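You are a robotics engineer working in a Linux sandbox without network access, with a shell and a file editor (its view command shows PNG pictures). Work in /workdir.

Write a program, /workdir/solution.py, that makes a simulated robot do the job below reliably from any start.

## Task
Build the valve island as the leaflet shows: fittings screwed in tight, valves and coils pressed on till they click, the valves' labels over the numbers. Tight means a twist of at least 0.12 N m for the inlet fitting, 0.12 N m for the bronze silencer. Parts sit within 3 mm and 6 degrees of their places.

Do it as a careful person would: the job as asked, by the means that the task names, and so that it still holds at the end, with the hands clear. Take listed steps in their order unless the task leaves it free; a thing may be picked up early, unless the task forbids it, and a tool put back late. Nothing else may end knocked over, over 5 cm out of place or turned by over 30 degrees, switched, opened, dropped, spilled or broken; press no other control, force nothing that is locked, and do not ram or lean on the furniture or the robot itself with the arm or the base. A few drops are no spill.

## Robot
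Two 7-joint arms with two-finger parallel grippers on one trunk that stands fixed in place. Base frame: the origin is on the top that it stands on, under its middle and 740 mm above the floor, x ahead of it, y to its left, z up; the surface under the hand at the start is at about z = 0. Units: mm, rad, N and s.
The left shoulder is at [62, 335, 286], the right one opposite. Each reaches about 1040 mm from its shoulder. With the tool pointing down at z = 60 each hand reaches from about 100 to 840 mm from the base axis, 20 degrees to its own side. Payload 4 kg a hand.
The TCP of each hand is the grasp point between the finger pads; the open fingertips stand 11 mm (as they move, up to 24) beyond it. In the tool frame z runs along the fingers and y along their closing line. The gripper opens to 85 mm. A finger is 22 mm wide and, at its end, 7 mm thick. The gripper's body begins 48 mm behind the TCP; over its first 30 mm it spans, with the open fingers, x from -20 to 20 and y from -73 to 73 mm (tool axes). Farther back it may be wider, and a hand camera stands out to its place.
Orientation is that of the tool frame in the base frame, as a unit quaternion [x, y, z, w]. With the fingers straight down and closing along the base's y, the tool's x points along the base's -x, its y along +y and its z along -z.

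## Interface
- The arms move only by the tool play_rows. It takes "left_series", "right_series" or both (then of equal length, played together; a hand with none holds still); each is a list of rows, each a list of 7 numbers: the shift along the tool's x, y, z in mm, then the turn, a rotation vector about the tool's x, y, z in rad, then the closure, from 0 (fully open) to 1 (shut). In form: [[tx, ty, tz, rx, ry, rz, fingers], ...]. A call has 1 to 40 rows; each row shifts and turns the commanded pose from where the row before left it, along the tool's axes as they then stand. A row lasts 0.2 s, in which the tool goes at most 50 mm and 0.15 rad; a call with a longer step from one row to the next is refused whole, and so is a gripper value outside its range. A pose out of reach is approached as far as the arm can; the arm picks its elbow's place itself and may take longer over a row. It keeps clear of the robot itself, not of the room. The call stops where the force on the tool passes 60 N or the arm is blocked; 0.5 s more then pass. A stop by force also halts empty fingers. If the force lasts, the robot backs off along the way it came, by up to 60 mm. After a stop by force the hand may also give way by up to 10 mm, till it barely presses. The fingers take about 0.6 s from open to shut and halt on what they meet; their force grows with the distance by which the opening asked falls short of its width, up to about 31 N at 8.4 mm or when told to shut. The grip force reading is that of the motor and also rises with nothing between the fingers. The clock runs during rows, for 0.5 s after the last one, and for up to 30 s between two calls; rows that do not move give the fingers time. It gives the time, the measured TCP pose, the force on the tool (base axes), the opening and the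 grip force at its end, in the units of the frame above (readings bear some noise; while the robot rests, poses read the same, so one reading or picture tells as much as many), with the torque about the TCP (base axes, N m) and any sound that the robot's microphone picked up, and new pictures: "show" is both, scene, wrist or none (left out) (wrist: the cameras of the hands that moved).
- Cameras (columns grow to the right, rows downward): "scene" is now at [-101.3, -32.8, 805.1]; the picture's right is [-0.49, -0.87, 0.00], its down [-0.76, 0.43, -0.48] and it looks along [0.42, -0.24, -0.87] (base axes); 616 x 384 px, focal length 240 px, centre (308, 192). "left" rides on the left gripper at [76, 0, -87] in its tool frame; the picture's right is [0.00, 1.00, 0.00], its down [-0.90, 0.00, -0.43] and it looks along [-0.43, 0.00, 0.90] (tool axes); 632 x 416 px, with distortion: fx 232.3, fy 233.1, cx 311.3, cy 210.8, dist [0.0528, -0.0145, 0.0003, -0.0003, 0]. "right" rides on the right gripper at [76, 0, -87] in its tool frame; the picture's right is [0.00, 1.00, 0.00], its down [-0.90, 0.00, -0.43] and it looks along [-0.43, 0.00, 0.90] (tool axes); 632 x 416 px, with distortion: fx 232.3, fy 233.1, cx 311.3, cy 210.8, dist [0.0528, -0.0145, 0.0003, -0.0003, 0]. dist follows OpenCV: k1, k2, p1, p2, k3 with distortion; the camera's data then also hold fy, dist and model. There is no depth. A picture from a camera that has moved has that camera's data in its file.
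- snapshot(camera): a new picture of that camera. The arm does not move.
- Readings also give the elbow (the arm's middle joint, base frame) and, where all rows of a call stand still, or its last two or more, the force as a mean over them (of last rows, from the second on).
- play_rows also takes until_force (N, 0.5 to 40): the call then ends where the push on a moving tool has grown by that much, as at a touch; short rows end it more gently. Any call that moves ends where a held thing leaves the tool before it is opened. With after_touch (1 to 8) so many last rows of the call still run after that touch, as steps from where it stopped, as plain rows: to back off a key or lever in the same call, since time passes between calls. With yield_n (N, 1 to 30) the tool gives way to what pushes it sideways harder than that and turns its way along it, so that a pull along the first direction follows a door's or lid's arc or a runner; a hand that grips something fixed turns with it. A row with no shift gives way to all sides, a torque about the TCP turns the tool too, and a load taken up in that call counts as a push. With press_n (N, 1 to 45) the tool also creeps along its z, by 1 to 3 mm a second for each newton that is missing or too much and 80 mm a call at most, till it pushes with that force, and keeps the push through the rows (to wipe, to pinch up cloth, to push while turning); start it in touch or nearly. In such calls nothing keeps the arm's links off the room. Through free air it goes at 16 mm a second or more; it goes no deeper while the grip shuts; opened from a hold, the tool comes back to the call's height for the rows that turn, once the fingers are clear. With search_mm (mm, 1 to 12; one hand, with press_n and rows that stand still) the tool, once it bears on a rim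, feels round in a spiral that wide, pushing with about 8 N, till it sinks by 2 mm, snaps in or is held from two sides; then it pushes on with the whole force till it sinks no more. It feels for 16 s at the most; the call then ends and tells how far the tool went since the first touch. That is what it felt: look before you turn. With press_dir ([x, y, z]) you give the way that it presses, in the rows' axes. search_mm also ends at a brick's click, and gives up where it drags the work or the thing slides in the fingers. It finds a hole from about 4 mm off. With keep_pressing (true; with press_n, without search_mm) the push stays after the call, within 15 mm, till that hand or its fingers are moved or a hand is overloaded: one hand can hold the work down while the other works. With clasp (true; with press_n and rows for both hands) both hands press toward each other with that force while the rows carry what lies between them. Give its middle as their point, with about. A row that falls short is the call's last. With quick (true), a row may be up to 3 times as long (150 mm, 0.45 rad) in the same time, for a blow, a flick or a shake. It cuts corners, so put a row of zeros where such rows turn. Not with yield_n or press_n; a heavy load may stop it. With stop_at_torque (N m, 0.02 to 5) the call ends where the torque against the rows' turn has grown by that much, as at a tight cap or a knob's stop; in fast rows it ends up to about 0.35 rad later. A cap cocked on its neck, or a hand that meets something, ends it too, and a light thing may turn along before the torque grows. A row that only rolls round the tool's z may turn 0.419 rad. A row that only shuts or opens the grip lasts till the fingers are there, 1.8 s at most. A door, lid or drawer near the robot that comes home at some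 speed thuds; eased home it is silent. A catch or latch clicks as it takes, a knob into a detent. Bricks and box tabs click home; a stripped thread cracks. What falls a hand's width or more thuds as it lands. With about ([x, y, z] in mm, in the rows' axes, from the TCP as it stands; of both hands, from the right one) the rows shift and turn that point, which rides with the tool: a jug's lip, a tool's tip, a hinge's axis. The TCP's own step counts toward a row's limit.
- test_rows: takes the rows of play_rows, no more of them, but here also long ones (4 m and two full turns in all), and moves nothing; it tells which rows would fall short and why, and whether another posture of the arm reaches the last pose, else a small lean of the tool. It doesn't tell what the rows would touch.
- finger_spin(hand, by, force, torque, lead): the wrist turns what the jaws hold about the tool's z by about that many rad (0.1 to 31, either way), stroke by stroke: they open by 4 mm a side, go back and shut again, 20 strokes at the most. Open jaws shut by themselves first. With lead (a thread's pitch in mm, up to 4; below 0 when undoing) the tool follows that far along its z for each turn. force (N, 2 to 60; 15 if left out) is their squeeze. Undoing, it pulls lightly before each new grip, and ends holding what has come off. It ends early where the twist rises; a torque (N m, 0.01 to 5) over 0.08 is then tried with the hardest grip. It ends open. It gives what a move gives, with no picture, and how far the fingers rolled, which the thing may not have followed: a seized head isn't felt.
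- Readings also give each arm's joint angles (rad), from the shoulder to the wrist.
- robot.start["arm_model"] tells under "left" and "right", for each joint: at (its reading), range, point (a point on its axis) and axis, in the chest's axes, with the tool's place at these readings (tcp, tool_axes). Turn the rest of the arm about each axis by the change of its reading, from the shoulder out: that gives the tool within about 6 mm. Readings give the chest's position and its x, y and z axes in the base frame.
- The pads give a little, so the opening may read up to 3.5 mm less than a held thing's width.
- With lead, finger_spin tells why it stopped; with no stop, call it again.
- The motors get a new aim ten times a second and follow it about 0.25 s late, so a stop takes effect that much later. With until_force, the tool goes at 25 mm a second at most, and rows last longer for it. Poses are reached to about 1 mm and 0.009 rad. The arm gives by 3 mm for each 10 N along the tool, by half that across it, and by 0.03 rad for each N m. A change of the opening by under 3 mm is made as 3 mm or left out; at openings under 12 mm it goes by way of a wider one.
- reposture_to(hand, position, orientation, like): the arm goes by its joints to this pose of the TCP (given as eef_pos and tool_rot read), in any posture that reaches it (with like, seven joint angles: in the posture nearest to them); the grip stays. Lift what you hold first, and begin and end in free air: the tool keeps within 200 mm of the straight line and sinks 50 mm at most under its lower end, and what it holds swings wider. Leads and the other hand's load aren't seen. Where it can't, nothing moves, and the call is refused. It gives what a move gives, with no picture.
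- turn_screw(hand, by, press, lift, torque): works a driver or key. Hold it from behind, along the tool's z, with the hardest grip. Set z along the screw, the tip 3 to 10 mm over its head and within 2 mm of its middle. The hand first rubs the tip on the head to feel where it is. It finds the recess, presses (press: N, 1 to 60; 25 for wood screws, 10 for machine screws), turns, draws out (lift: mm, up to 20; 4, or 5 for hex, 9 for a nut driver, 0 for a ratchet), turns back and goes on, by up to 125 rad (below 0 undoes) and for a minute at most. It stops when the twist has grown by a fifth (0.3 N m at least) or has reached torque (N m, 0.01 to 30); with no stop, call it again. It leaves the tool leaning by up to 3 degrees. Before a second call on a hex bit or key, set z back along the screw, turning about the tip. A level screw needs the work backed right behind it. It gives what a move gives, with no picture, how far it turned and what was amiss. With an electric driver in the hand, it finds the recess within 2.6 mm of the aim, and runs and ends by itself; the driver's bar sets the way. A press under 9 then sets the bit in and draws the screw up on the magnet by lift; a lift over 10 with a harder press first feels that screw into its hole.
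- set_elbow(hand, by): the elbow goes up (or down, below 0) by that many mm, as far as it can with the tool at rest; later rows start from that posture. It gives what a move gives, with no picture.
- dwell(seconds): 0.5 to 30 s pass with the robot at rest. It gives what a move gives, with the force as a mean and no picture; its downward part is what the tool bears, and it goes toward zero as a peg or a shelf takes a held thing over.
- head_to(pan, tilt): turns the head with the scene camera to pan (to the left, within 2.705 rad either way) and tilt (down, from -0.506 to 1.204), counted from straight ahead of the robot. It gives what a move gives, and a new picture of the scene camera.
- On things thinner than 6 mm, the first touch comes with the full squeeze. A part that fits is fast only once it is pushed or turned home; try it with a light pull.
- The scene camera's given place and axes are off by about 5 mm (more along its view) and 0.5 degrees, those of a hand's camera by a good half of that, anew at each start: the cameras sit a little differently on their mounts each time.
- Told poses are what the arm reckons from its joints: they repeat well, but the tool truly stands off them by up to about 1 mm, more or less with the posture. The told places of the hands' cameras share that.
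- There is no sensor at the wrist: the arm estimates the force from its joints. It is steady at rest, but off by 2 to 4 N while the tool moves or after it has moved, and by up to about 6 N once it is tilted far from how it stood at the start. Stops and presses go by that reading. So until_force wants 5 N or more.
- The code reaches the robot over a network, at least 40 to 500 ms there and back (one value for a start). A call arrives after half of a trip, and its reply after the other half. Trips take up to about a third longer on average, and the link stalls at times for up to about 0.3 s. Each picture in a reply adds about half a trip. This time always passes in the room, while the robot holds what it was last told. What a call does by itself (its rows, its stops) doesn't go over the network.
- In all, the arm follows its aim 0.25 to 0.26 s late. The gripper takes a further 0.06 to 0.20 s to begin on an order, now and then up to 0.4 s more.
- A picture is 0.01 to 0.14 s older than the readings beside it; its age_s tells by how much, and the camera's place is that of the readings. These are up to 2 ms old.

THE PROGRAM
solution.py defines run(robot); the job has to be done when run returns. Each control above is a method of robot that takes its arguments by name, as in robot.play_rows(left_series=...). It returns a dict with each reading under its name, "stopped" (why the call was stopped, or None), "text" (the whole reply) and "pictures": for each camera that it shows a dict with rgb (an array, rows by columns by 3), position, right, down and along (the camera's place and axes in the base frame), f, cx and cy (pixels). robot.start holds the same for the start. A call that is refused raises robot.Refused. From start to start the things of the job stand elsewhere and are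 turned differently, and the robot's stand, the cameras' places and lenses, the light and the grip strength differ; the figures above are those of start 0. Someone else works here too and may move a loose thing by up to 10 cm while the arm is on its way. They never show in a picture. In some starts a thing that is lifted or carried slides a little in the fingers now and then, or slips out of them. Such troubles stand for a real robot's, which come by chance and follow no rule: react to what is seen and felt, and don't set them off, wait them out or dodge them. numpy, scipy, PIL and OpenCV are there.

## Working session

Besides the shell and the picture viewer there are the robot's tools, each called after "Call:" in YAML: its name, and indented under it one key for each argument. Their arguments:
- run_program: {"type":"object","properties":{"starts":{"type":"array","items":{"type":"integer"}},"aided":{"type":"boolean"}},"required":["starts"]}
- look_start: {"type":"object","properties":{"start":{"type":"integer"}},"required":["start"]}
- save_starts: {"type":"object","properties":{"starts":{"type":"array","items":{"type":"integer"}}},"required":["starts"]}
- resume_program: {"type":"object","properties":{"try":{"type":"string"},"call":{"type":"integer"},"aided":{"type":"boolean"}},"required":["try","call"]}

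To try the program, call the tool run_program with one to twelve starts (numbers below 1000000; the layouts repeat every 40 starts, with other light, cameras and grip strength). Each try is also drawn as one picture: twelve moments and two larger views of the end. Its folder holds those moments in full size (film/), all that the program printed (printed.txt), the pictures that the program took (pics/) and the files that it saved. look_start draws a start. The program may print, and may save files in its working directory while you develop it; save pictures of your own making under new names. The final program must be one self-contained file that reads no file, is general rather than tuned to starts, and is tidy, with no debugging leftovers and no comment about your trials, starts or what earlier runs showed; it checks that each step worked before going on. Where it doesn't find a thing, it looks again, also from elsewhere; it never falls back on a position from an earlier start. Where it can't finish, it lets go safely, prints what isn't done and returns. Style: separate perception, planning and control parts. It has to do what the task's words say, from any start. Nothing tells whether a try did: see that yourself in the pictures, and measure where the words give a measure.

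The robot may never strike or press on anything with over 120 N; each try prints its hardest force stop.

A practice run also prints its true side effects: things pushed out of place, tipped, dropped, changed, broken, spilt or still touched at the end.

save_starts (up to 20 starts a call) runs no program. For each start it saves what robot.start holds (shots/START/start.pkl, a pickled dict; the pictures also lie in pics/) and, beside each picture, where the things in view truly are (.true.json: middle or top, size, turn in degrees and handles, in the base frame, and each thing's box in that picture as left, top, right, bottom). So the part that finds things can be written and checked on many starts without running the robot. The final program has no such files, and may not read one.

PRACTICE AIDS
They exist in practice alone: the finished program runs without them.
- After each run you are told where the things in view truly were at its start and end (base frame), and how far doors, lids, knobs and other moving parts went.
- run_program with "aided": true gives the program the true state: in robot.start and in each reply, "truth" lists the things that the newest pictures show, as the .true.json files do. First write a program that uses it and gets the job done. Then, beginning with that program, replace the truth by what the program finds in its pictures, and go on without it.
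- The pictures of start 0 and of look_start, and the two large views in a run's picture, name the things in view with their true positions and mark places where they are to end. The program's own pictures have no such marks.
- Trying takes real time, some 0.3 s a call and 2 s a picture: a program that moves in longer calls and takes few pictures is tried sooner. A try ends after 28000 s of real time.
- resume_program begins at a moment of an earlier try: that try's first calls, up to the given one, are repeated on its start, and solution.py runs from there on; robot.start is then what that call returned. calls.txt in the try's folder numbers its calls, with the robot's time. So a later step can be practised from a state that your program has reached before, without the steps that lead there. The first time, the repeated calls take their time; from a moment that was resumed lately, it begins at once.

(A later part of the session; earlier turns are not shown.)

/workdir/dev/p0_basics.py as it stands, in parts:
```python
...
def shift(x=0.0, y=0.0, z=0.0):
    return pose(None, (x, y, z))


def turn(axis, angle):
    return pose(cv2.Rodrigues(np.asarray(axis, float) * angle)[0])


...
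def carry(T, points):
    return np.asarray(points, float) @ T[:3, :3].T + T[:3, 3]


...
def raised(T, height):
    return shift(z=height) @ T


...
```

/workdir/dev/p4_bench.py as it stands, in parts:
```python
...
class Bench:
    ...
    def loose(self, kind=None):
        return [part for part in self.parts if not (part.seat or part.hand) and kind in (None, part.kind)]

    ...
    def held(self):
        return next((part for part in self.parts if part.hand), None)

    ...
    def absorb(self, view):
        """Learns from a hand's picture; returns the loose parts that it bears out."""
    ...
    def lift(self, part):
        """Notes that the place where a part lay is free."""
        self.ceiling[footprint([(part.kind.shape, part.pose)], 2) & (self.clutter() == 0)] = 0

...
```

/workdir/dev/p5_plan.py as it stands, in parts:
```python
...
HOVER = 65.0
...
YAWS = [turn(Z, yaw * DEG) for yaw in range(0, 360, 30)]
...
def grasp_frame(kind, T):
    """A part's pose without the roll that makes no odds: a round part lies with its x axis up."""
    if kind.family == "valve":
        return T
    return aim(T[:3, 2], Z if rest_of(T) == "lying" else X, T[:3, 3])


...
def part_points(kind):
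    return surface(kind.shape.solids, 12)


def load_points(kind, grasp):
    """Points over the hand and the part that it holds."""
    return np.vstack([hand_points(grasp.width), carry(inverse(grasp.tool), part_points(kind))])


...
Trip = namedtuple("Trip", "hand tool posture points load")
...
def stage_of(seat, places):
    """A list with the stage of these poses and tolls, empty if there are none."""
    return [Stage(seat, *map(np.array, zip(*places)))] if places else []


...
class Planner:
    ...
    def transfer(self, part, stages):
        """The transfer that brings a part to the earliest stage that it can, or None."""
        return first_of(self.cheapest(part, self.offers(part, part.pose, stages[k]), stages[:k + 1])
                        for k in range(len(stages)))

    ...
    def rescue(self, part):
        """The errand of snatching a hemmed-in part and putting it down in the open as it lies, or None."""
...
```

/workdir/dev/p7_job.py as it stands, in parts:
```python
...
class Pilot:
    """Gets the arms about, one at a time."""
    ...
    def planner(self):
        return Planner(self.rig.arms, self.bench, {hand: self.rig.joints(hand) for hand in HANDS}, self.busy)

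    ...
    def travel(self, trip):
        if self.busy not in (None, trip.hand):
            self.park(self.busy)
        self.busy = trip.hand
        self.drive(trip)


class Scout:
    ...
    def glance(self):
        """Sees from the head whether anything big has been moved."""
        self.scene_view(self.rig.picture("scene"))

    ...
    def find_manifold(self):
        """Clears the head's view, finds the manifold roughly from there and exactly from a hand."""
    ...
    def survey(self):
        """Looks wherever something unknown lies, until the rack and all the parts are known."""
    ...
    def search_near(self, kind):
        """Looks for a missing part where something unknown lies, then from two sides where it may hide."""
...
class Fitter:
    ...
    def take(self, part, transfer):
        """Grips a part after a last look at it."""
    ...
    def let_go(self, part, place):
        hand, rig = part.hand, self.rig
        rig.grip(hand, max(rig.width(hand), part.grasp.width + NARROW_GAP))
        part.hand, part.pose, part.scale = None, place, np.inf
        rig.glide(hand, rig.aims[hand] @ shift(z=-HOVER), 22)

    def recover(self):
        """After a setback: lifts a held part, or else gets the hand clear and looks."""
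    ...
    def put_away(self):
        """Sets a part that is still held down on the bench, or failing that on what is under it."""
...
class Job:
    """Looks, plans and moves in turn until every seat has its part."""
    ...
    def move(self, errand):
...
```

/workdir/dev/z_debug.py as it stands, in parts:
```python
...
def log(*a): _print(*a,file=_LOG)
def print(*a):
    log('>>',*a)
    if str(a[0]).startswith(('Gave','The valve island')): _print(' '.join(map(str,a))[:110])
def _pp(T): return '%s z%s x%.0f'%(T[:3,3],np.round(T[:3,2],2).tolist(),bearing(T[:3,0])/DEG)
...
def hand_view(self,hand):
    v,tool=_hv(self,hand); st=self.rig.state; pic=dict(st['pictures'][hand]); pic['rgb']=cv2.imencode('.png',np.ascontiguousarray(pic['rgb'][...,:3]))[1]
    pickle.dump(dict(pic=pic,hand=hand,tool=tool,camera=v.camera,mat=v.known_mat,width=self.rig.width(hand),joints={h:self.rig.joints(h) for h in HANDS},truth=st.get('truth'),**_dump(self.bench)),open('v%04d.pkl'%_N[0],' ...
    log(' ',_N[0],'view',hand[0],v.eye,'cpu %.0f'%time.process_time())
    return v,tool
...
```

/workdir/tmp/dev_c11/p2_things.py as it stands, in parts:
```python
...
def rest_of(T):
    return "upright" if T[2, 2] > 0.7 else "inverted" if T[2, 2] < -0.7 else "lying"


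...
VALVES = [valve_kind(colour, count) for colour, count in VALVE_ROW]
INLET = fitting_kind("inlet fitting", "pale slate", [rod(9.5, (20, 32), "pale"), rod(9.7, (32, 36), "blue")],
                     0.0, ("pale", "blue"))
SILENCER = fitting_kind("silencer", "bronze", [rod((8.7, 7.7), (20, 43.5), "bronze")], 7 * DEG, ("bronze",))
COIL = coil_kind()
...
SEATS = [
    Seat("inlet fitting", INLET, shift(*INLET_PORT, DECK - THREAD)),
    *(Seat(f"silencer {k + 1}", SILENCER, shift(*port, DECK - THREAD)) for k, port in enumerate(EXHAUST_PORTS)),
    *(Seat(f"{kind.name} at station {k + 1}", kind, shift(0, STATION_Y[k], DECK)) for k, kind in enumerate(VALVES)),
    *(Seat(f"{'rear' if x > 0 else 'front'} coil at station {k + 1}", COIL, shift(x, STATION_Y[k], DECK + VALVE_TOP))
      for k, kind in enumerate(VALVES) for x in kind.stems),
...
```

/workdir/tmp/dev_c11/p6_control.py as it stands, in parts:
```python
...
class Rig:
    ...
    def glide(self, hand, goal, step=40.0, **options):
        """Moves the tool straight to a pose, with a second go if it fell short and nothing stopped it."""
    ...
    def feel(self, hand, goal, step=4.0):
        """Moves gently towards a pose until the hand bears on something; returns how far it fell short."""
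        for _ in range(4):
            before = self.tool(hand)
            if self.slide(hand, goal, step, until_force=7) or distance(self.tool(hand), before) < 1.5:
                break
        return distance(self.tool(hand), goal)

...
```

Call:
resume_program:
  try: "037_start82"
  call: 704
  aided: true

```text
start 82: the program ran to its end; ended at 2273 s after 333 calls; force stops 0; side effects: none; picture: runs/038_start82/film.png
truly, at the start (base frame, mm): red valve middle [362.0, 125.0, 10.0], turned 76.0 degrees; white valve middle [259.0, 302.0, 10.0], turned 31.0 degrees; blue valve middle [116.0, 163.0, 10.0], turned -143.0 degrees; yellow valve middle [437.0, -82.0, 10.0], turned 128.0 degrees; green valve middle [113.0, 20.0, 10.0], turned -115.0 degrees; orange valve middle [444.0, 343.0, 10.0], turned 109.0 degrees; solenoid coil middle [334.0, 22.0, 11.0], turned 132.0 degrees; solenoid coil middle [355.0, -427.0, 11.0], turned 22.0 degrees; solenoid coil middle [125.0, -86.0, 11.0], turned -147.0 degrees; solenoid coil middle [437.0, 25.0, 11.0], turned -41.0 degrees; solenoid coil middle [171.0, -88.0, 11.0], turned -62.0 degrees; solenoid coil middle [526.0, -331.0, 11.0], turned -1.0 degrees; solenoid coil middle [192.0, -37.0, 11.0], turned 72.0 degrees; solenoid coil middle [260.0, -252.0, 11.0], turned -168.0 degrees; solenoid coil middle [368.0, -217.0, 11.0], turned -68.0 degrees; inlet fitting middle [214.0, -317.0, 12.0], turned -62.0 degrees
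truly, at the end (base frame, mm): red valve middle [265.0, 65.0, 54.0], turned -90.0 degrees; white valve middle [265.0, 27.0, 54.0], turned -90.0 degrees; blue valve middle [265.0, -11.0, 54.0], turned -90.0 degrees; yellow valve middle [265.0, -49.0, 54.0], turned -90.0 degrees; green valve middle [265.0, -87.0, 58.0], turned -90.0 degrees; orange valve middle [381.0, -39.0, 10.0], turned 66.0 degrees; solenoid coil middle [238.0, 65.0, 67.0], turned 140.0 degrees; solenoid coil middle [291.0, -124.0, 41.0], turned 53.0 degrees; solenoid coil middle [292.0, 27.0, 67.0], turned -122.0 degrees; solenoid coil middle [292.0, -11.0, 67.0], turned -40.0 degrees; solenoid coil middle [292.0, 65.0, 67.0], turned -92.0 degrees; solenoid coil middle [274.0, -147.0, 41.0], turned 107.0 degrees; solenoid coil middle [332.0, -334.0, 10.0], turned 150.0 degrees; solenoid coil middle [292.0, -49.0, 67.0], turned -138.0 degrees; solenoid coil middle [238.0, -11.0, 68.0], turned -64.0 degrees; inlet fitting middle [265.0, 113.0, 40.0], turned 176.0 degrees
Gave up: too many setbacks with the front coil at station 6
```

Call:
resume_program:
  try: "037_start106"
  call: 408
  aided: true

```text
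start 106: the program ran to its end; ended at 1491 s after 98 calls; force stops 0; side effects: none; picture: runs/039_start106/film.png
truly, at the start (base frame, mm): red valve middle [392.0, 318.0, 10.0], turned -81.0 degrees; white valve middle [332.0, 150.0, 10.0], turned 94.0 degrees; blue valve middle [379.0, 51.0, 10.0], turned 72.0 degrees; yellow valve middle [186.0, 441.0, 10.0], turned -158.0 degrees; green valve middle [460.0, 439.0, 10.0], turned 30.0 degrees; orange valve middle [53.0, 217.0, 10.0], turned -111.0 degrees; solenoid coil middle [350.0, -171.0, 11.0], turned -26.0 degrees; solenoid coil middle [96.0, 88.0, 11.0], turned -143.0 degrees; solenoid coil middle [127.0, -198.0, 11.0], turned 43.0 degrees; solenoid coil middle [335.0, -336.0, 11.0], turned -57.0 degrees; solenoid coil middle [261.0, -102.0, 11.0], turned 74.0 degrees; solenoid coil middle [517.0, -331.0, 11.0], turned -173.0 degrees; solenoid coil middle [458.0, -38.0, 11.0], turned -105.0 degrees; solenoid coil middle [500.0, -110.0, 11.0], turned -4.0 degrees; solenoid coil middle [370.0, -27.0, 11.0], turned -119.0 degrees; inlet fitting middle [406.0, 136.0, 12.0], turned -175.0 degrees
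truly, at the end (base frame, mm): red valve middle [265.0, 215.0, 54.0], turned -90.0 degrees; white valve middle [265.0, 177.0, 54.0], turned -90.0 degrees; blue valve middle [265.0, 139.0, 54.0], turned -90.0 degrees; yellow valve middle [265.0, 101.0, 54.0], turned -90.0 degrees; green valve middle [460.0, 439.0, 10.0], turned 30.0 degrees; orange valve middle [53.0, 217.0, 10.0], turned -111.0 degrees; solenoid coil middle [350.0, -171.0, 11.0], turned -26.0 degrees; solenoid coil middle [96.0, 88.0, 11.0], turned -143.0 degrees; solenoid coil middle [127.0, -198.0, 11.0], turned 43.0 degrees; solenoid coil middle [335.0, -336.0, 11.0], turned -57.0 degrees; solenoid coil middle [261.0, -102.0, 11.0], turned 74.0 degrees; solenoid coil middle [517.0, -331.0, 11.0], turned -173.0 degrees; solenoid coil middle [458.0, -38.0, 11.0], turned -105.0 degrees; solenoid coil middle [500.0, -110.0, 11.0], turned -4.0 degrees; solenoid coil middle [370.0, -27.0, 11.0], turned -119.0 degrees; inlet fitting middle [265.0, 263.0, 40.0], turned -145.0 degrees
```

```bash
cd /workdir; cat runs/038_start82/printed.txt | head; sed -n 1,75p runs/038_start82/log.txt | cut -c1-220
```

```text
Gave up: too many setbacks with the front coil at station 6
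TAKE coil [187.7  -2.9  10.7] z[0.59, 0.81, 0.0] x54 left tool [185.9  -5.2  27.9] z[0.34, 0.46, -0.82] x-126 w 22 7 -> lying [ 255.5 -269.5   10.7] label inf cpu 5
  2 1679 play l [-128.2  600.7  360. ] w 28.7 F [-0.3, 0.3, -1.3]
  3 1681 play r [ 302.  -106.2  284.8] w 29.6 F [-1.0, -1.2, 0.1]
  4 1685 repo r [ 310.6 -546.8  321.1] w 29.6 F [-0.9, 1.0, 2.2]
  5 1690 repo r [-128.8 -600.8  359.9] w 29.6 F [-0.6, -1.3, -0.8]
  6 1695 repo l [380.4 482.7 301.2] w 28.7 F [1.5, -1.9, -1.3]
  7 1698 repo l [394.4 178.1 271.2] w 28.7 F [2.2, 3.2, -0.6]
  8 1701 repo l [163.7 -35.8 240.7] w 28.7 F [1.3, 1.4, -0.3]
  9 1704 play l [164.3 -35.5  81. ] w 28.7 F [1.3, 1.7, -0.8]
  10 view l [ 101.7 -126.4  104.7] cpu 5
    forget coil [194.1   6.   10.7]
    found [('coil', 'u', [195.0, -35.0], 0.7)] doubted []
    forget coil [194.1   6.   10.7]
>> Setback: the coil is not where it was
  11 1707 play l [147.3 -59.  123. ] w 28.7 F [0.4, 2.3, -1.5]
  12 view l [  84.7 -149.9  146.8] cpu 7
SEARCH coil
TAKE coil [195.5 -35.2   0. ] z[0.0, 0.0, 1.0] x11 left tool [195.5 -35.2  31.2] z[0.0, 0.0, -1.0] x180 w 22 16 -> seat [ 238.9 -125.9   56. ] label inf cpu 8
  14 1710 play l [147.3 -58.8 122. ] w 38.0 F [0.1, 3.1, -2.0]
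  15 1715 repo l [195.2 -34.6  96. ] w 38.0 F [1.4, -0.2, -1.9]
  16 view l [118.5 -37.1 178.8] cpu 8
  17 1717 play l [195.5 -37.4  78.9] w 38.0 F [-0.6, 0.4, 0.6]
  18 1720 play l [195.7 -37.1  31. ] w 38.0 F [3.0, -0.1, 0.0] {'until_force': 7}
  19 1721 play l [195.7 -36.9  30.7] w 20.9 F [3.0, -0.1, -0.1]
  20 1722 play l [195.1 -36.6  96.1] w 20.9 F [2.4, -1.0, -2.0]
  21 1724 repo l [ 239.4 -126.2  151.3] w 20.9 F [1.8, 0.8, -0.7]
  22 view l [ 162.7 -128.7  234.1] cpu 9
    in hand [0.2 0.  0.5] tip -0 paint 0.92 edge 0.78 share 1.00
    place off [3.3 1.4 0. ]
PUT coil [ 242.2 -124.4   56. ] z[0.0, 0.0, 1.0] x0 tool [ 242.9 -124.5   87.2] z[-0.0, -0.0, -1.0] x-180 front coil at station 6
  23 1728 play l [ 243.6 -124.8  140.1] w 20.9 F [-1.7, -0.1, -3.5]
  24 1729 play l [ 243.4 -124.5  122.1] w 20.9 F [3.0, -0.5, -0.5]
  25 1731 play l [ 243.1 -124.5   84.8] w 20.9 F [-0.5, -0.4, -0.5] {'until_force': 7}
  26 1733 play l [ 243.3 -124.5   78.7] w 20.9 F [1.7, 0.5, -2.0] {'until_force': 7}
  27 1735 play l [ 243.2 -125.3   67.9] w 20.9 F [-0.2, 6.5, 17.0] {'press_n': 18}
  28 1737 play l [ 242.3 -126.1   64.6] w 20.9 F [-3.5, 7.0, 25.3] {'press_n': 27}
  29 1739 play l [ 243.9 -125.8   59. ] w 20.9 F [-0.4, 8.4, 35.3] {'press_n': 35}
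  30 1741 play l [ 244.3 -125.7   58.7] w 20.9 F [2.9, -2.0, 2.7] {'press_n': 3}
>> Setback: the coil did not click
  31 1744 play l [ 242.9 -124.9  129.3] w 20.9 F [1.2, 0.8, -2.9] {'until_force': 25}
  32 1746 repo l [ 239.6 -126.1  152.7] w 20.9 F [1.4, 0.2, -2.4]
  33 view l [ 162.9 -129.2  235.4] cpu 11
    in hand [0.5 0.1 1.7] tip -0 paint 0.38 edge 0.48 share 1.00
    place off [3.1 1.9 0. ]
PUT coil [ 242.  -123.9   56. ] z[0.0, 0.0, 1.0] x0 tool [ 243.2 -124.    88.9] z[-0.0, -0.0, -1.0] x-180 front coil at station 6
  34 1749 play l [ 243.6 -123.8  141.8] w 20.9 F [1.6, -1.2, -1.7]
  35 1750 play l [ 243.2 -123.2  123.7] w 20.9 F [0.0, 0.2, -2.1]
  36 1753 play l [ 243.2 -124.1   86.8] w 20.9 F [0.1, -1.4, -0.7] {'until_force': 7}
  37 1754 play l [ 243.4 -124.5   80.2] w 20.9 F [1.6, 0.7, -0.1] {'until_force': 7}
  38 1756 play l [ 244.  -125.2   60.4] w 20.9 F [-0.4, 3.7, 17.5] {'press_n': 18}
  39 1758 play l [ 244.8 -125.7   59.4] w 20.9 F [0.0, 4.3, 25.6] {'press_n': 27}
  40 1760 play l [ 247.2 -126.    54.4] w 20.9 F [2.5, 7.3, 35.0] {'press_n': 35}
  41 1762 play l [ 246.2 -125.1   54.8] w 20.9 F [5.0, -0.3, 1.8] {'press_n': 3}
>> Setback: the coil did not click
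  42 1766 play l [ 243.3 -124.1  127.8] w 20.9 F [0.2, 0.8, -2.6] {'until_force': 25}
  43 1768 repo l [ 155.9 -104.7  137.8] w 20.9 F [0.2, -0.4, -1.2]
  44 1769 play l [ 156.1 -105.8   97.4] w 20.9 F [2.0, -0.3, -2.0]
  45 view l [  79.6 -109.   180.3] cpu 14
    in hand [-2.2  0.  -7.7] tip -0 paint 0.93 edge 0.74 share 1.00
    place off [0. 0. 0.]
PUT coil [ 155. -105.    0.] z[0.0, 0.0, 1.0] x0 tool [ 154.  -105.1   25.2] z[-0.0, -0.0, -1.0] x-180 None
  46 1771 play l [ 153.9 -104.8   77.6] w 20.9 F [1.3, -0.4, -1.3]
  47 1772 play l [ 153.8 -105.3   38.5] w 20.9 F [1.6, -1.8, -0.2]
  48 1774 play l [ 154.3 -105.2   24.6] w 20.9 F [1.3, 1.0, 2.5] {'until_force': 7}
  49 1775 play l [ 154.3 -105.1   24.1] w 28.7 F [0.2, 1.5, 2.3]
  50 1776 play l [ 154.4 -104.8   89. ] w 29.3 F [0.9, -0.3, -0.7]
  51 view l [  77.8 -107.8  171.8] cpu 15
TAKE coil [ 155.4 -105.1    0. ] z[0.0, 0.0, 1.0] x6 left tool [ 155.4 -105.1   31.2] z[0.0, 0.0, -1.0] x150 w 22 16 -> seat [ 238.9 -125.9   56. ] label inf cpu 16
  53 1779 play l [ 154.3 -104.9   88.6] w 38.0 F [1.1, -0.5, -0.6]
  54 1782 repo l [ 156.  -105.4   96.1] w 38.0 F [0.6, -1.4, -0.5]
  55 view l [ 88.1 -69.8 178.9] cpu 16
  56 1783 play l [ 155.8 -106.2   79.2] w 38.0 F [1.7, 0.8, -2.3]
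  57 1786 play l [ 156.  -106.1   31.2] w 38.0 F [1.0, -0.1, -0.1] {'until_force': 7}
  58 1788 play l [ 156.  -106.1   31.3] w 21.5 F [1.2, -0.6, -0.1]
  59 1789 play l [ 155.4 -106.2   96.6] w 21.5 F [2.1, -0.8, -2.4]
```

View /workdir/runs/038_start82/film.png

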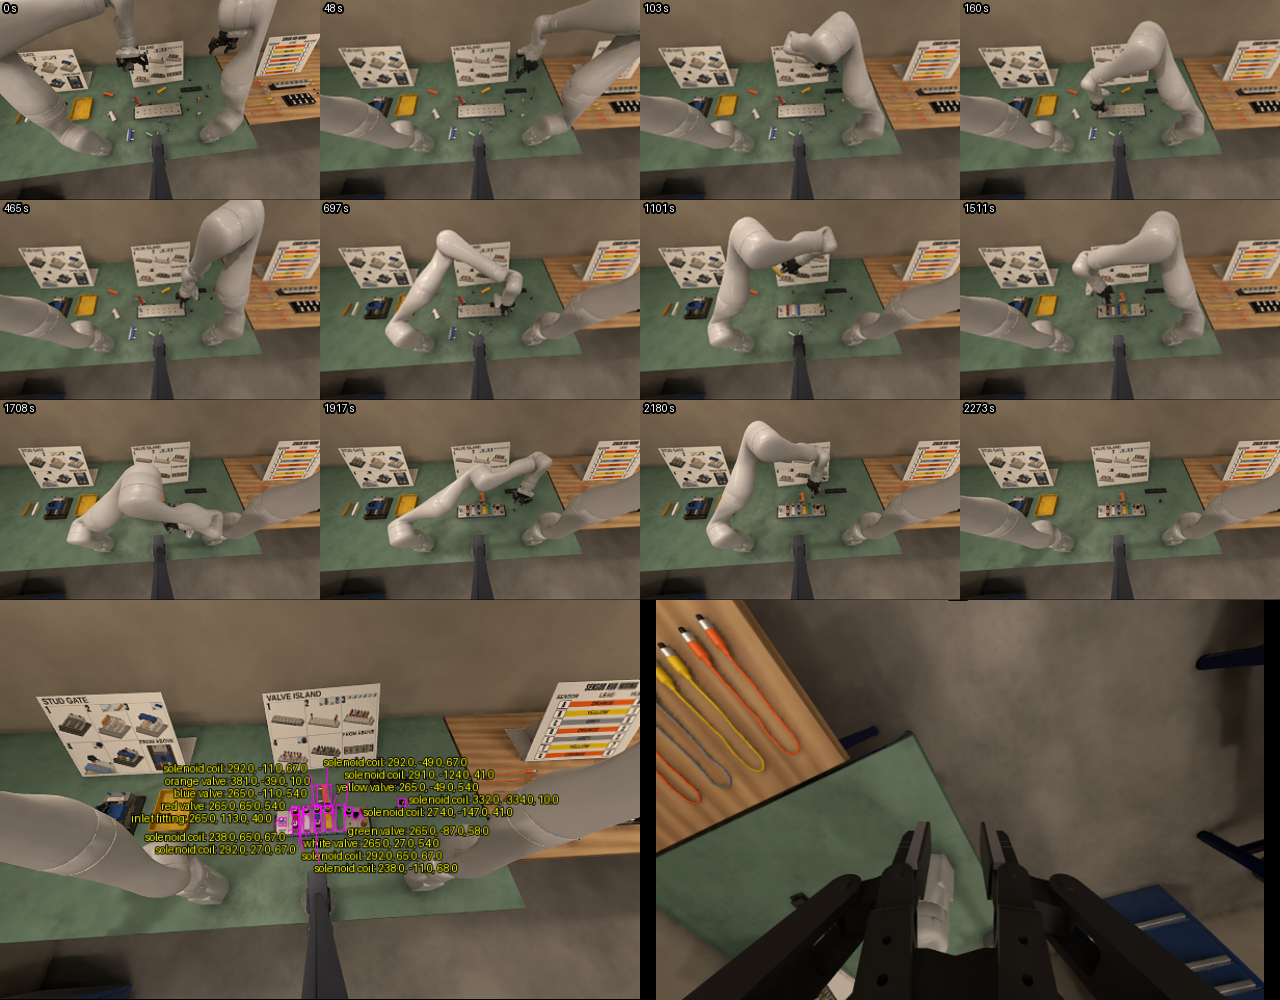

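```bash
cd /workdir && rm tmp/resume_*.txt && cat >> dev/z_debug.py <<'E'
if _START//1000==8:
    _rng=np.random.default_rng(_START); _pl=Pilot.planner; _PH=[]
    def _planner(self):
        P=_pl(self); P.to_come=list(_PH); return P
    Pilot.planner=_planner
    def _plant(job,part,y):
        b=job.bench; kind=part.kind; side=_rng.choice([-1,1]); places=[]; yaw0=_rng.uniform(0,2*np.pi) if kind.family!='valve' else np.pi/2*_rng.choice([-1,1])
        for yaw in (yaw0,yaw0+np.pi)[:1+(kind.family!='valve')]:
          for rest in kind.rests[1:3] if kind.family=='valve' else [grasp_frame(kind,kind.rests[1])@r for r in YAWS]:
            T=turn(Z,yaw)@rest; T=shift(*-carry(T,kind.shape.middle)[:2],0)@T; pts=carry(T,part_points(kind))
            if kind.family=='valve' and T[0,2]*side>0: continue
            places.append((b.manifold@shift(side*(50+(-side*pts[:,0]).max()),y,28)@T,0.0))
        stages=stage_of(None,places); t=job.pilot.planner().transfer(part,stages)
        if not t: return log('NO PLANT',kind.name)
        job.fitter.take(part,t); job.fitter.lift(part); h=t.hand; tool=t.place@part.grasp.tool
        job.pilot.travel(Trip(h,raised(tool,HOVER),t.put_postures[2],load_points(kind,part.grasp),part))
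        job.rig.glide(h,tool,15); job.rig.feel(h,raised(tool,-22)); job.fitter.let_go(part,raised(t.place,-28)); b.absorb(job.scout.hand_view(h)[0]); log('PLANTED',kind.name,t.place[:3,3]); return t.place[:3,3]
    def _build(job):
        job.scout.find_manifold(); job.scout.survey(); b=job.bench
        for kind in [COIL,COIL,SILENCER,COIL,VALVES[_START%6],COIL,INLET,COIL]:
            try:
                _PH[:]=[]; part=_rng.choice(sorted(b.loose(kind),key=lambda p:rest_of(p.pose)!='upright')[:3]); at=_plant(job,part,_rng.uniform(-110,110))
                if at is None: continue
                _PH[:]=[(s.kind.shape,b.manifold@s.place) for s in SEATS[:{'coil':18,'valve':7,'fitting':0}[kind.family]]]
                for _ in range(5):
                    try:
                        job.scout.glance()
                        while b.lost: job.scout.search_near(b.lost.pop())
                        if b.held(): job.fitter.put_away(); break
                        near=[p for p in b.loose(kind) if np.linalg.norm((p.middle-at)[:2])<45]
                        if not near: log('GONE'); break
                        e=job.pilot.planner().rescue(near[0]); log('RESCUE',kind.name,_pp(near[0].pose),bool(e))
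                        if not e: break
                        job.move(e); log('RESCUED'); break
                    except Setback as s: print('Setback:',s); job.fitter.recover()
            except Setback as s: print('Setback:',s); job.fitter.recover(); job.fitter.put_away()
    Job.build=_build
E
./build.sh debug
```

```text
(no output)
```

Call:
run_program:
  starts: [8009,8017,8022,8028]
  aided: true

```text
start 8009: the program ran to its end; ended at 405 s after 197 calls; force stops 0; side effects: none; picture: runs/040_start8009/film.png
truly, at the start (base frame, mm): red valve middle [323.0, 115.0, 10.0], turned -56.0 degrees; white valve middle [128.0, -80.0, 10.0], turned -49.0 degrees; blue valve middle [526.0, 154.0, 10.0], turned 94.0 degrees; yellow valve middle [418.0, 91.0, 10.0], turned -96.0 degrees; green valve middle [267.0, 270.0, 10.0], turned 49.0 degrees; orange valve middle [117.0, 100.0, 10.0], turned 113.0 degrees; solenoid coil middle [347.0, -248.0, 11.0], turned -94.0 degrees; solenoid coil middle [194.0, -299.0, 11.0], turned 45.0 degrees; solenoid coil middle [358.0, -332.0, 11.0], turned 115.0 degrees; solenoid coil middle [123.0, -223.0, 11.0], turned -43.0 degrees; solenoid coil middle [264.0, -461.0, 11.0], turned 6.0 degrees; solenoid coil middle [412.0, -205.0, 11.0], turned -72.0 degrees; inlet fitting middle [409.0, -78.0, 12.0], turned 11.0 degrees; bronze silencer middle [539.0, -461.0, 11.0], turned -56.0 degrees; bronze silencer middle [348.0, -463.0, 11.0], turned -69.0 degrees; valve island leaflet middle [630.0, -147.0, 133.0], turned -83.0 degrees
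truly, at the end (base frame, mm): red valve middle [323.0, 115.0, 10.0], turned -56.0 degrees; white valve middle [128.0, -80.0, 10.0], turned -49.0 degrees; blue valve middle [526.0, 154.0, 10.0], turned 94.0 degrees; yellow valve middle [418.0, 91.0, 10.0], turned -96.0 degrees; green valve middle [267.0, 270.0, 10.0], turned 49.0 degrees; orange valve middle [368.0, -52.0, 10.0], turned 28.0 degrees; solenoid coil middle [347.0, -248.0, 11.0], turned -94.0 degrees; solenoid coil middle [194.0, -299.0, 11.0], turned 45.0 degrees; solenoid coil middle [358.0, -332.0, 11.0], turned 115.0 degrees; solenoid coil middle [375.0, -144.0, 10.0], turned 179.0 degrees; solenoid coil middle [344.0, -423.0, 10.0], turned 12.0 degrees; solenoid coil middle [412.0, -205.0, 11.0], turned -72.0 degrees; inlet fitting middle [516.0, -186.0, 12.0], turned 135.0 degrees; bronze silencer middle [539.0, -461.0, 11.0], turned -56.0 degrees; bronze silencer middle [457.0, 216.0, 11.0], turned 93.0 degrees

start 8017: the program ran to its end; ended at 338 s after 164 calls; force stops 0; side effects: none; picture: runs/040_start8017/film.png
truly, at the start (base frame, mm): red valve middle [392.0, 246.0, 10.0], turned 70.0 degrees; white valve middle [126.0, 219.0, 10.0], turned -68.0 degrees; blue valve middle [373.0, 90.0, 10.0], turned -24.0 degrees; yellow valve middle [353.0, 486.0, 10.0], turned 4.0 degrees; green valve middle [303.0, 378.0, 10.0], turned 166.0 degrees; orange valve middle [401.0, 376.0, 10.0], turned -50.0 degrees; solenoid coil middle [193.0, 137.0, 11.0], turned -72.0 degrees; solenoid coil middle [191.0, -109.0, 11.0], turned 176.0 degrees; solenoid coil middle [646.0, -148.0, 11.0], turned -56.0 degrees; solenoid coil middle [317.0, -194.0, 11.0], turned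 102.0 degrees; solenoid coil middle [459.0, -341.0, 11.0], turned 8.0 degrees; solenoid coil middle [100.0, -211.0, 11.0], turned 29.0 degrees; solenoid coil middle [339.0, -80.0, 11.0], turned -124.0 degrees; solenoid coil middle [195.0, 87.0, 11.0], turned 33.0 degrees; solenoid coil middle [173.0, -331.0, 11.0], turned 96.0 degrees; inlet fitting middle [162.0, -35.0, 12.0], turned -68.0 degrees
truly, at the end (base frame, mm):

start 8022: the program ran to its end; ended at 356 s after 150 calls; force stops 0; side effects: none; picture: runs/040_start8022/film.png
truly, at the start (base frame, mm): red valve middle [212.0, 235.0, 10.0], turned 20.0 degrees; white valve middle [-3.0, 223.0, 10.0], turned 106.0 degrees; blue valve middle [371.0, 101.0, 10.0], turned 163.0 degrees; yellow valve middle [314.0, -136.0, 10.0], turned 95.0 degrees; green valve middle [303.0, 74.0, 10.0], turned -82.0 degrees; orange valve middle [346.0, 232.0, 10.0], turned 48.0 degrees; solenoid coil middle [339.0, -30.0, 11.0], turned -154.0 degrees; solenoid coil middle [373.0, -102.0, 11.0], turned -168.0 degrees; solenoid coil middle [289.0, -229.0, 11.0], turned -83.0 degrees; solenoid coil middle [43.0, -181.0, 11.0], turned 14.0 degrees; solenoid coil middle [417.0, -447.0, 11.0], turned -53.0 degrees; solenoid coil middle [302.0, -302.0, 11.0], turned -58.0 degrees; solenoid coil middle [373.0, 17.0, 11.0], turned -148.0 degrees; solenoid coil middle [329.0, -230.0, 11.0], turned -74.0 degrees; solenoid coil middle [467.0, -324.0, 11.0], turned 91.0 degrees; inlet fitting middle [215.0, -252.0, 12.0], turned 130.0 degrees
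truly, at the end (base frame, mm): red valve middle [502.0, -401.0, 10.0], turned 69.0 degrees; white valve middle [-3.0, 223.0, 10.0], turned 106.0 degrees; blue valve middle [371.0, 101.0, 10.0], turned 163.0 degrees; yellow valve middle [316.0, -135.0, 10.0], turned 128.0 degrees; green valve middle [303.0, 74.0, 10.0], turned -82.0 degrees; orange valve middle [346.0, 232.0, 10.0], turned 48.0 degrees; solenoid coil middle [225.0, -285.0, 10.0], turned -160.0 degrees; solenoid coil middle [373.0, -102.0, 11.0], turned -168.0 degrees; solenoid coil middle [289.0, -229.0, 11.0], turned -83.0 degrees; solenoid coil middle [43.0, -181.0, 11.0], turned 14.0 degrees; solenoid coil middle [417.0, -447.0, 11.0], turned -53.0 degrees; solenoid coil middle [302.0, -302.0, 11.0], turned -58.0 degrees; solenoid coil middle [373.0, 17.0, 11.0], turned -148.0 degrees; solenoid coil middle [329.0, -230.0, 11.0], turned -74.0 degrees; solenoid coil middle [467.0, -324.0, 11.0], turned 91.0 degrees; inlet fitting middle [274.0, 305.0, 11.0], turned 61.0 degrees

start 8028: the program ran to its end; ended at 600 s after 265 calls; force stops 0; side effects: none; picture: runs/040_start8028/film.png
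truly, at the start (base frame, mm): red valve middle [411.0, 307.0, 10.0], turned 145.0 degrees; white valve middle [165.0, 419.0, 10.0], turned 8.0 degrees; blue valve middle [426.0, 188.0, 10.0], turned 33.0 degrees; yellow valve middle [133.0, 193.0, 10.0], turned -171.0 degrees; green valve middle [498.0, 541.0, 10.0], turned -104.0 degrees; orange valve middle [309.0, 474.0, 10.0], turned -152.0 degrees; solenoid coil middle [120.0, -142.0, 11.0], turned 7.0 degrees; solenoid coil middle [116.0, 108.0, 11.0], turned 22.0 degrees; solenoid coil middle [349.0, 31.0, 11.0], turned 96.0 degrees; solenoid coil middle [295.0, -136.0, 11.0], turned 42.0 degrees; solenoid coil middle [311.0, -312.0, 11.0], turned 50.0 degrees; solenoid coil middle [202.0, -25.0, 11.0], turned 56.0 degrees; solenoid coil middle [418.0, -311.0, 11.0], turned 87.0 degrees; solenoid coil middle [134.0, -243.0, 11.0], turned -123.0 degrees; solenoid coil middle [212.0, -316.0, 11.0], turned 105.0 degrees; inlet fitting middle [136.0, 19.0, 12.0], turned 178.0 degrees
truly, at the end (base frame, mm): red valve middle [411.0, 307.0, 10.0], turned 145.0 degrees; white valve middle [165.0, 419.0, 10.0], turned 8.0 degrees; blue valve middle [426.0, 188.0, 10.0], turned 33.0 degrees; yellow valve middle [132.0, 193.0, 10.0], turned -163.0 degrees; green valve middle [498.0, 541.0, 10.0], turned -104.0 degrees; orange valve middle [309.0, 474.0, 10.0], turned -152.0 degrees; solenoid coil middle [120.0, -142.0, 11.0], turned 7.0 degrees; solenoid coil middle [215.0, -125.0, 11.0], turned -160.0 degrees; solenoid coil middle [157.0, 115.0, 10.0], turned -14.0 degrees; solenoid coil middle [373.0, 104.0, 10.0], turned -136.0 degrees; solenoid coil middle [311.0, -312.0, 11.0], turned 50.0 degrees;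 solenoid coil middle [202.0, -25.0, 11.0], turned 56.0 degrees; solenoid coil middle [405.0, 424.0, 11.0], turned -52.0 degrees; solenoid coil middle [134.0, -243.0, 11.0], turned -123.0 degrees; solenoid coil middle [212.0, -316.0, 11.0], turned 105.0 degrees; inlet fitting middle [380.0, 16.0, 11.0], turned 7.0 degrees
```

```bash
cd /workdir; for s in 8009 8017 8022 8028; do echo == $s; awk '/^(RESCUE|PLANTED|GONE|NO PLANT|>>|SEARCH|    FALLEN)/{print; if($1=="RESCUE")r=1} r&&/^TAKE/{print} r&&/until_force/{g=1;next} g&&r{print; g=0; r=0}' runs/040_start$s/log.txt | cut -c1-190; done
```

```text
== 8009
NO PLANT coil
NO PLANT coil
PLANTED silencer [210.2 -66.3  41.9]
RESCUE silencer [207.5 -70.4  13.9] z[-0.66, 0.74, -0.12] x60 True
TAKE silencer [207.5 -70.4  13.9] z[-0.66, 0.74, -0.12] x60 right tool [193.3 -53.9  28.5] z[-0.0, 0.0, -1.0] x165 w 35 16 -> lying [239.3 138.8  13.6] label inf cpu 32
  55 140 play r [194.2 -53.3  28.7] w 23.5 F [-0.1, 0.6, 1.0]
>> Setback: no place was found for the silencer
PLANTED coil [ 325.7 -188.    38.7]
RESCUE coil [ 324.8 -189.    10.7] z[-0.12, 0.99, 0.0] x-173 True
TAKE coil [ 324.8 -189.    10.7] z[-0.12, 0.99, 0.0] x-173 right tool [ 329.4 -178.1   30.9] z[-0.26, 0.0, -0.97] x-0 w 24 7 -> lying [ 376.3 -155.9   11.7] label inf cpu 58
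>> Setback: the coil wants another grasp
RESCUE coil [ 323.3 -188.1   10.7] z[-0.11, 0.99, 0.0] x-174 True
TAKE coil [ 323.3 -188.1   10.7] z[-0.11, 0.99, 0.0] x-174 right tool [ 327.9 -177.2   30.9] z[-0.26, -0.0, -0.97] x0 w 24 7 -> lying [ 376.2 -155.9   11.7] label inf cpu 61
  109 252 play r [ 328.4 -177.2   30.8] w 22.4 F [0.9, 1.5, 0.3]
RESCUED
PLANTED orange valve [360.7 -73.4  38. ]
RESCUE orange valve [361.7 -73.8  10. ] z[-1.0, -0.0, 0.0] x90 True
TAKE orange valve [361.7 -73.8  10. ] z[-1.0, -0.0, 0.0] x90 right tool [341.3 -73.8  17.9] z[-0.26, -0.0, -0.97] x0 w 84 16 -> lying [238.  145.1  10. ] label 1.5 cpu 68
  143 306 play r [341.5 -73.   18.1] w 82.1 F [0.8, 0.3, 0.6]
>> Setback: the right hand fell short: stopped in row 3 (right hand): the held thing left the tool; the commanded pose is now the measured one
PLANTED coil [ 322.8 -185.6   38.7]
RESCUE coil [ 321.1 -181.1   10.7] z[0.64, -0.77, 0.0] x40 True
TAKE coil [ 321.1 -181.1   10.7] z[0.64, -0.77, 0.0] x40 right tool [ 333.8 -189.6   30.4] z[-0.26, -0.0, -0.97] x-180 w 31 16 -> lying [ 343.2 -414.2   11.7] label inf cpu 77
  177 370 play r [ 333.3 -189.4   29.9] w 30.4 F [0.3, 2.1, 0.6]
RESCUED
>> Setback: the inlet fitting is not where it was
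NO PLANT coil
>> Not done: inlet fitting, silencer 1, silencer 2, red valve at station 1, white valve at station 2, blue valve at station 3, yellow valve at station 4, green valve at station 5, orange val
== 8017
PLANTED coil [322.5  94.5  38.7]
SEARCH coil
RESCUE coil [336.5  66.8  22. ] z[0.0, -0.0, -1.0] x14 True
TAKE coil [336.5  66.8  22. ] z[0.0, -0.0, -1.0] x14 right tool [336.5  66.8  29.3] z[0.0, 0.0, -1.0] x-165 w 20 16 -> inverted [ 515. -165.   22.] label inf cpu 32
>> Setback: the coil wants another grasp
RESCUE coil [335.8  67.5  22. ] z[0.0, -0.0, -1.0] x15 True
TAKE coil [335.8  67.5  22. ] z[0.0, -0.0, -1.0] x15 right tool [341.5  69.1  31.3] z[-0.25, -0.07, -0.97] x-165 w 20 16 -> inverted [385. -25.  22.] label inf cpu 35
  48 117 play r [341.4  69.9  31.2] w 21.5 F [-0.1, 0.0, 0.9]
RESCUED
NO PLANT coil
PLANTED silencer [208.7 -19.7  41.9]
RESCUE silencer [211.9 -10.   13.9] z[-0.43, -0.89, -0.12] x15 True
TAKE silencer [211.9 -10.   13.9] z[-0.43, -0.89, -0.12] x15 right tool [197.2 -30.1  29.2] z[0.26, -0.0, -0.97] x0 w 46 16 -> lying [ 546.5 -163.4   14.2] label inf cpu 45
  79 181 play r [197.8 -30.4  29.4] w 44.5 F [-1.2, 0.5, 0.1]
RESCUED
NO PLANT coil
NO PLANT white valve
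NO PLANT coil
PLANTED inlet fitting [176.9  54.4  39.5]
RESCUE inlet fitting [177.1  53.8  11.5] z[0.98, 0.21, 0.0] x-78 True
TAKE inlet fitting [177.1  53.8  11.5] z[0.98, 0.21, 0.0] x-78 right tool [194.7  57.8  29.6] z[-0.0, 0.0, -1.0] x15 w 24 16 -> lying [147.4  71.2  10.9] label inf cpu 52
  110 228 play r [194.5  58.1  29.7] w 23.2 F [-0.9, 0.4, 3.0]
RESCUED
PLANTED coil [332.9 137.7  38.7]
SEARCH coil
RESCUE coil [329.   94.2  22. ] z[0.0, -0.0, -1.0] x16 True
TAKE coil [329.   94.2  22. ] z[0.0, -0.0, -1.0] x16 left tool [334.7  95.7  31.3] z[-0.25, -0.07, -0.97] x15 w 20 7 -> inverted [ 235. -185.   22.] label inf cpu 64
  149 311 play l [335.9  95.7  31.8] w 22.0 F [-1.3, 1.1, 0.7]
RESCUED
>> Not done: inlet fitting, silencer 1, silencer 2, red valve at station 1, white valve at station 2, blue valve at station 3, yellow valve at station 4, green valve at station 5, orange val
== 8022
NO PLANT coil
NO PLANT coil
>> Setback: the silencer wants another grasp
NO PLANT coil
PLANTED red valve [310.9 -60.1  38. ]
RESCUE red valve [316.6 -55.1  10. ] z[-1.0, 0.06, 0.0] x-93 True
TAKE red valve [316.6 -55.1  10. ] z[-1.0, 0.06, 0.0] x-93 right tool [291.4 -52.   17.9] z[0.25, -0.07, -0.97] x-15 w 84 16 -> lying [ 503.7 -428.    10. ] label 0.0 cpu 41
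>> Setback: the red valve wants another grasp
RESCUE red valve [315.9 -58.2  10. ] z[-1.0, 0.06, 0.0] x-93 True
TAKE red valve [315.9 -58.2  10. ] z[-1.0, 0.06, 0.0] x-93 right tool [290.8 -55.   17.9] z[0.25, -0.07, -0.97] x-15 w 84 7 -> lying [ 503.7 -428.    10. ] label 0.0 cpu 48
  54 160 play r [290.8 -54.7  17.9] w 85.2 F [-0.6, -0.6, 2.1]
RESCUED
NO PLANT coil
PLANTED inlet fitting [127.8   8.6  39.5]
RESCUE inlet fitting [131.2  13.6  11.5] z[0.93, 0.37, 0.0] x-69 True
TAKE inlet fitting [131.2  13.6  11.5] z[0.93, 0.37, 0.0] x-69 right tool [153.7  21.2  31.4] z[-0.26, -0.0, -0.97] x-0 w 28 16 -> lying [247.2 307.7  12. ] label inf cpu 60
  88 227 play r [153.1  20.8  30.8] w 22.8 F [3.5, -1.0, -1.4]
RESCUED
PLANTED coil [140.3 -80.9  38.7]
RESCUE coil [140.3 -80.9  10.7] z[0.9, -0.44, 0.0] x64 True
TAKE coil [140.3 -80.9  10.7] z[0.9, -0.44, 0.0] x64 left tool [144.4 -85.8  30.5] z[0.26, -0.0, -0.97] x-180 w 29 16 -> lying [ 115.1 -120.2   10.9] label inf cpu 67
>> Setback: the coil wants another grasp
RESCUE coil [132.7 -70.1  10.7] z[0.75, -0.66, 0.0] x49 True
TAKE coil [132.7 -70.1  10.7] z[0.75, -0.66, 0.0] x49 left tool [140.9 -77.3  28.4] z[0.0, -0.0, -1.0] x-165 w 30 16 -> lying [ 221.5 -274.6   10.9] label inf cpu 70
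  136 327 play l [140.1 -77.6  28.1] w 30.0 F [-1.8, -0.7, 0.0]
RESCUED
>> Not done: inlet fitting, silencer 1, silencer 2, red valve at station 1, white valve at station 2, blue valve at station 3, yellow valve at station 4, green valve at station 5, orange val
== 8028
PLANTED coil [195.7 108.6  38.7]
RESCUE coil [207.8  98.8  22. ] z[0.0, -0.0, -1.0] x18 True
TAKE coil [207.8  98.8  22. ] z[0.0, -0.0, -1.0] x18 left tool [201.8  98.8  29.2] z[0.0, 0.0, -1.0] x180 w 23 7 -> inverted [ 215. -125.   22.] label inf cpu 38
  60 174 play l [201.5 100.3  29.4] w 21.3 F [-0.1, -0.2, 0.7]
RESCUED
PLANTED coil [208.2 190.3  38.7]
SEARCH silencer
RESCUE coil [199.1 199.   10.7] z[-0.63, -0.78, 0.0] x141 True
TAKE coil [199.1 199.   10.7] z[-0.63, -0.78, 0.0] x141 right tool [186.6 191.9  30.5] z[0.25, -0.07, -0.97] x-15 w 29 16 -> lying [161.9 123.6  10.9] label inf cpu 49
  104 270 play r [187.7 193.5  30.2] w 22.4 F [1.0, 1.0, 2.2]
RESCUED
PLANTED silencer [170.4 208.6  41.9]
RESCUE silencer [168.8 208.3  13.9] z[0.97, 0.19, -0.12] x-73 True
TAKE silencer [168.8 208.3  13.9] z[0.97, 0.19, -0.12] x-73 right tool [195.5 214.5  31.5] z[-0.25, -0.07, -0.97] x15 w 23 16 -> lying [270.8 391.3  13.9] label inf cpu 56
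>> Setback: the silencer wants another grasp
RESCUE silencer [166.9 207.   13.9] z[0.97, 0.23, -0.12] x-71 True
TAKE silencer [166.9 207.   13.9] z[0.97, 0.23, -0.12] x-71 right tool [193.5 213.7  31.5] z[-0.25, -0.07, -0.97] x15 w 23 7 -> lying [270.2 390.7  13.9] label inf cpu 58
  140 333 play r [192.8 213.6  31.2] w 23.2 F [-1.0, 0.7, 0.6]
RESCUED
PLANTED coil [333.1 120.1  38.7]
RESCUE coil [338.5 114.5  10.7] z[-0.57, 0.82, 0.0] x-145 True
TAKE coil [338.5 114.5  10.7] z[-0.57, 0.82, 0.0] x-145 left tool [337.8 125.1  30.6] z[-0.25, -0.07, -0.97] x-165 w 28 16 -> lying [384.9 100.3  11.7] label inf cpu 67
  178 421 play l [338.6 123.9  31. ] w 22.4 F [-2.0, 0.6, 0.9]
RESCUED
NO PLANT red valve
NO PLANT coil
PLANTED inlet fitting [324.4  63.5  39.5]
RESCUE inlet fitting [325.8  71.3  11.5] z[0.36, 0.93, 0.0] x-21 True
TAKE inlet fitting [325.8  71.3  11.5] z[0.36, 0.93, 0.0] x-21 left tool [332.2  88.8  28.3] z[0.0, 0.0, -1.0] x0 w 39 16 -> lying [368.6  -1.8  12. ] label inf cpu 74
  213 496 play l [336.1  91.3  28.5] w 37.2 F [-0.6, -1.6, 0.7]
RESCUED
PLANTED coil [335.  190.6  38.7]
RESCUE coil [330.4 201.2  22. ] z[0.0, -0.0, -1.0] x18 True
TAKE coil [330.4 201.2  22. ] z[0.0, -0.0, -1.0] x18 left tool [336.1 202.7  31.3] z[-0.25, -0.07, -0.97] x-165 w 21 16 -> inverted [405. 425.  22.] label inf cpu 84
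  250 574 play l [337.2 202.   31.6] w 22.1 F [-1.0, 0.3, 0.9]
RESCUED
>> Not done: inlet fitting, silencer 1, silencer 2, red valve at station 1, white valve at station 2, blue valve at station 3, yellow valve at station 4, green valve at station 5, orange val
```

```bash
cd /workdir && awk '/^RESCUE silencer/{f=1} f{print; if(++n>48) exit}' runs/040_start8009/log.txt | cut -c1-170
```

```text
RESCUE silencer [207.5 -70.4  13.9] z[-0.66, 0.74, -0.12] x60 True
TAKE silencer [207.5 -70.4  13.9] z[-0.66, 0.74, -0.12] x60 right tool [193.3 -53.9  28.5] z[-0.0, 0.0, -1.0] x165 w 35 16 -> lying [239.3 138.8  13.6] label inf cpu 32
  50 131 play r [189.7 -44.5  97.3] w 51.3 F [0.4, 0.8, -0.8]
  51 133 repo r [193.4 -53.7  94. ] w 51.3 F [1.0, -0.2, -1.6]
  52 view r [118.3 -32.9 182.2] cpu 32
  53 136 play r [193.5 -53.8  76.6] w 51.3 F [0.3, -0.1, 0.3]
  54 139 play r [194.3 -53.4  28.5] w 51.3 F [0.2, 0.6, 1.0] {'until_force': 7}
  55 140 play r [194.2 -53.3  28.7] w 23.5 F [-0.1, 0.6, 1.0]
  56 142 play r [193.6 -53.6  93.5] w 23.5 F [0.1, 0.9, -2.3]
  57 144 repo r [225.9 155.1 133.6] w 22.9 F [0.9, -1.2, -1.6]
  58 145 play r [225.7 155.1  92.8] w 22.9 F [0.6, 0.4, -0.4]
  59 view r [150.8 175.6 181.2] cpu 34
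    in hand [-0.  -0.1 -0.1] tip -0 paint 0.68 edge 0.25 share 0.69
  60 150 repo r [224.2 163.7  92.4] w 22.9 F [0.2, -0.6, -1.4]
  61 view r [169.7 218.8 180.9] cpu 36
    in hand [ 0.  -0.1  0. ] tip -0 paint 0.59 edge 0.21 share 0.69
  62 154 repo r [378.6   2.9  92.3] w 22.9 F [0.9, 1.4, -1.9]
  63 view r [358.9  77.8 180.9] cpu 38
    in hand [-0. -0. -0.] tip 0 paint 0.73 edge 0.19 share 0.69
  64 157 repo r [ 382.6 -139.3   92.5] w 22.9 F [0.4, 1.7, -1.3]
  65 view r [403.5 -64.5 180.9] cpu 39
    in hand [-0.  -0.1 -0. ] tip 0 paint 0.75 edge 0.19 share 0.68
>> Setback: no place was found for the silencer
  66 160 play r [ 382.3 -139.4  130.1] w 22.9 F [-0.3, -0.2, -2.3] {'until_force': 25}
  68 165 repo r [375.8   6.2  92.3] w 22.9 F [1.9, -0.6, 0.1]
  69 view r [333.4  71.1 180.9] cpu 42
    in hand [-0.   0.1 -0. ] tip 0 paint 0.73 edge 0.20 share 0.69
  70 173 repo r [234.7 159.9  92. ] w 22.9 F [1.1, -0.9, -0.1]
  71 view r [269.7 229.6 180.2] cpu 46
    in hand [-0.   0.1 -0.1] tip -0 paint 0.66 edge 0.19 share 0.69
  72 180 repo r [380.6   3.8  92.4] w 22.9 F [0.5, 0.9, -0.5]
  73 view r [376.7  81.1 181. ] cpu 50
    in hand [ 0.  -0.   0.2] tip 0 paint 0.69 edge 0.18 share 0.69
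  74 188 repo r [456.1 214.7  92.4] w 22.9 F [0.3, -0.9, -0.9]
  75 view r [521.3 257.1 180.8] cpu 53
    in hand [ 0.  -0.   0.1] tip 0 paint 0.70 edge 0.19 share 0.69
  76 194 play r [456.1 214.6  28.8] w 22.9 F [0.4, 0.4, 1.0] {'until_force': 7} stopped in row 19 (right hand): the force on the tool changed by as much as was asked; the
  77 195 play r [456.2 214.7  28.8] w 22.9 F [0.3, 0.4, 0.7] {'until_force': 7} stopped in row 3 (right hand): the force on the tool changed by as much as was asked; the 
  78 197 play r [456.2 214.8  28.8] w 30.4 F [0.5, 0.7, 0.3]
  79 198 play r [456.2 214.1  93.6] w 30.4 F [0.7, -0.1, -1.7]
TAKE coil [ 123.9 -224.1    0. ] z[0.0, 0.0, 1.0] x-2 right tool [ 130.8 -212.    28.2] z[-0.35, -0.61, -0.71] x-120 w 22 16 -> lying [ 325.7 -188.    38.7] label inf cpu
  80 199 play r [456.4 214.3  93.5] w 38.5 F [0.4, -0.1, -1.5]
  81 208 repo r [ 154.  -171.9  234.3] w 38.5 F [-1.8, 3.4, -2.0]
  82 210 play r [ 154.2 -172.3   73.8] w 38.5 F [-3.2, 2.6, -1.6]
  83 view r [ 157.5 -165.4  191.2] cpu 55
  84 212 play r [ 147.6 -181.2   62. ] w 38.5 F [-1.5, 2.8, -1.3]
  85 215 play r [ 130.4 -210.1   27.8] w 38.5 F [-2.1, 2.9, -0.7] {'until_force': 7}
  86 216 play r [ 130.4 -210.1   27.8] w 21.1 F [-2.0, 3.0, -0.7]
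  87 217 play r [ 130.8 -210.4   92.8] w 21.1 F [-1.5, 2.3, -2.7]
```

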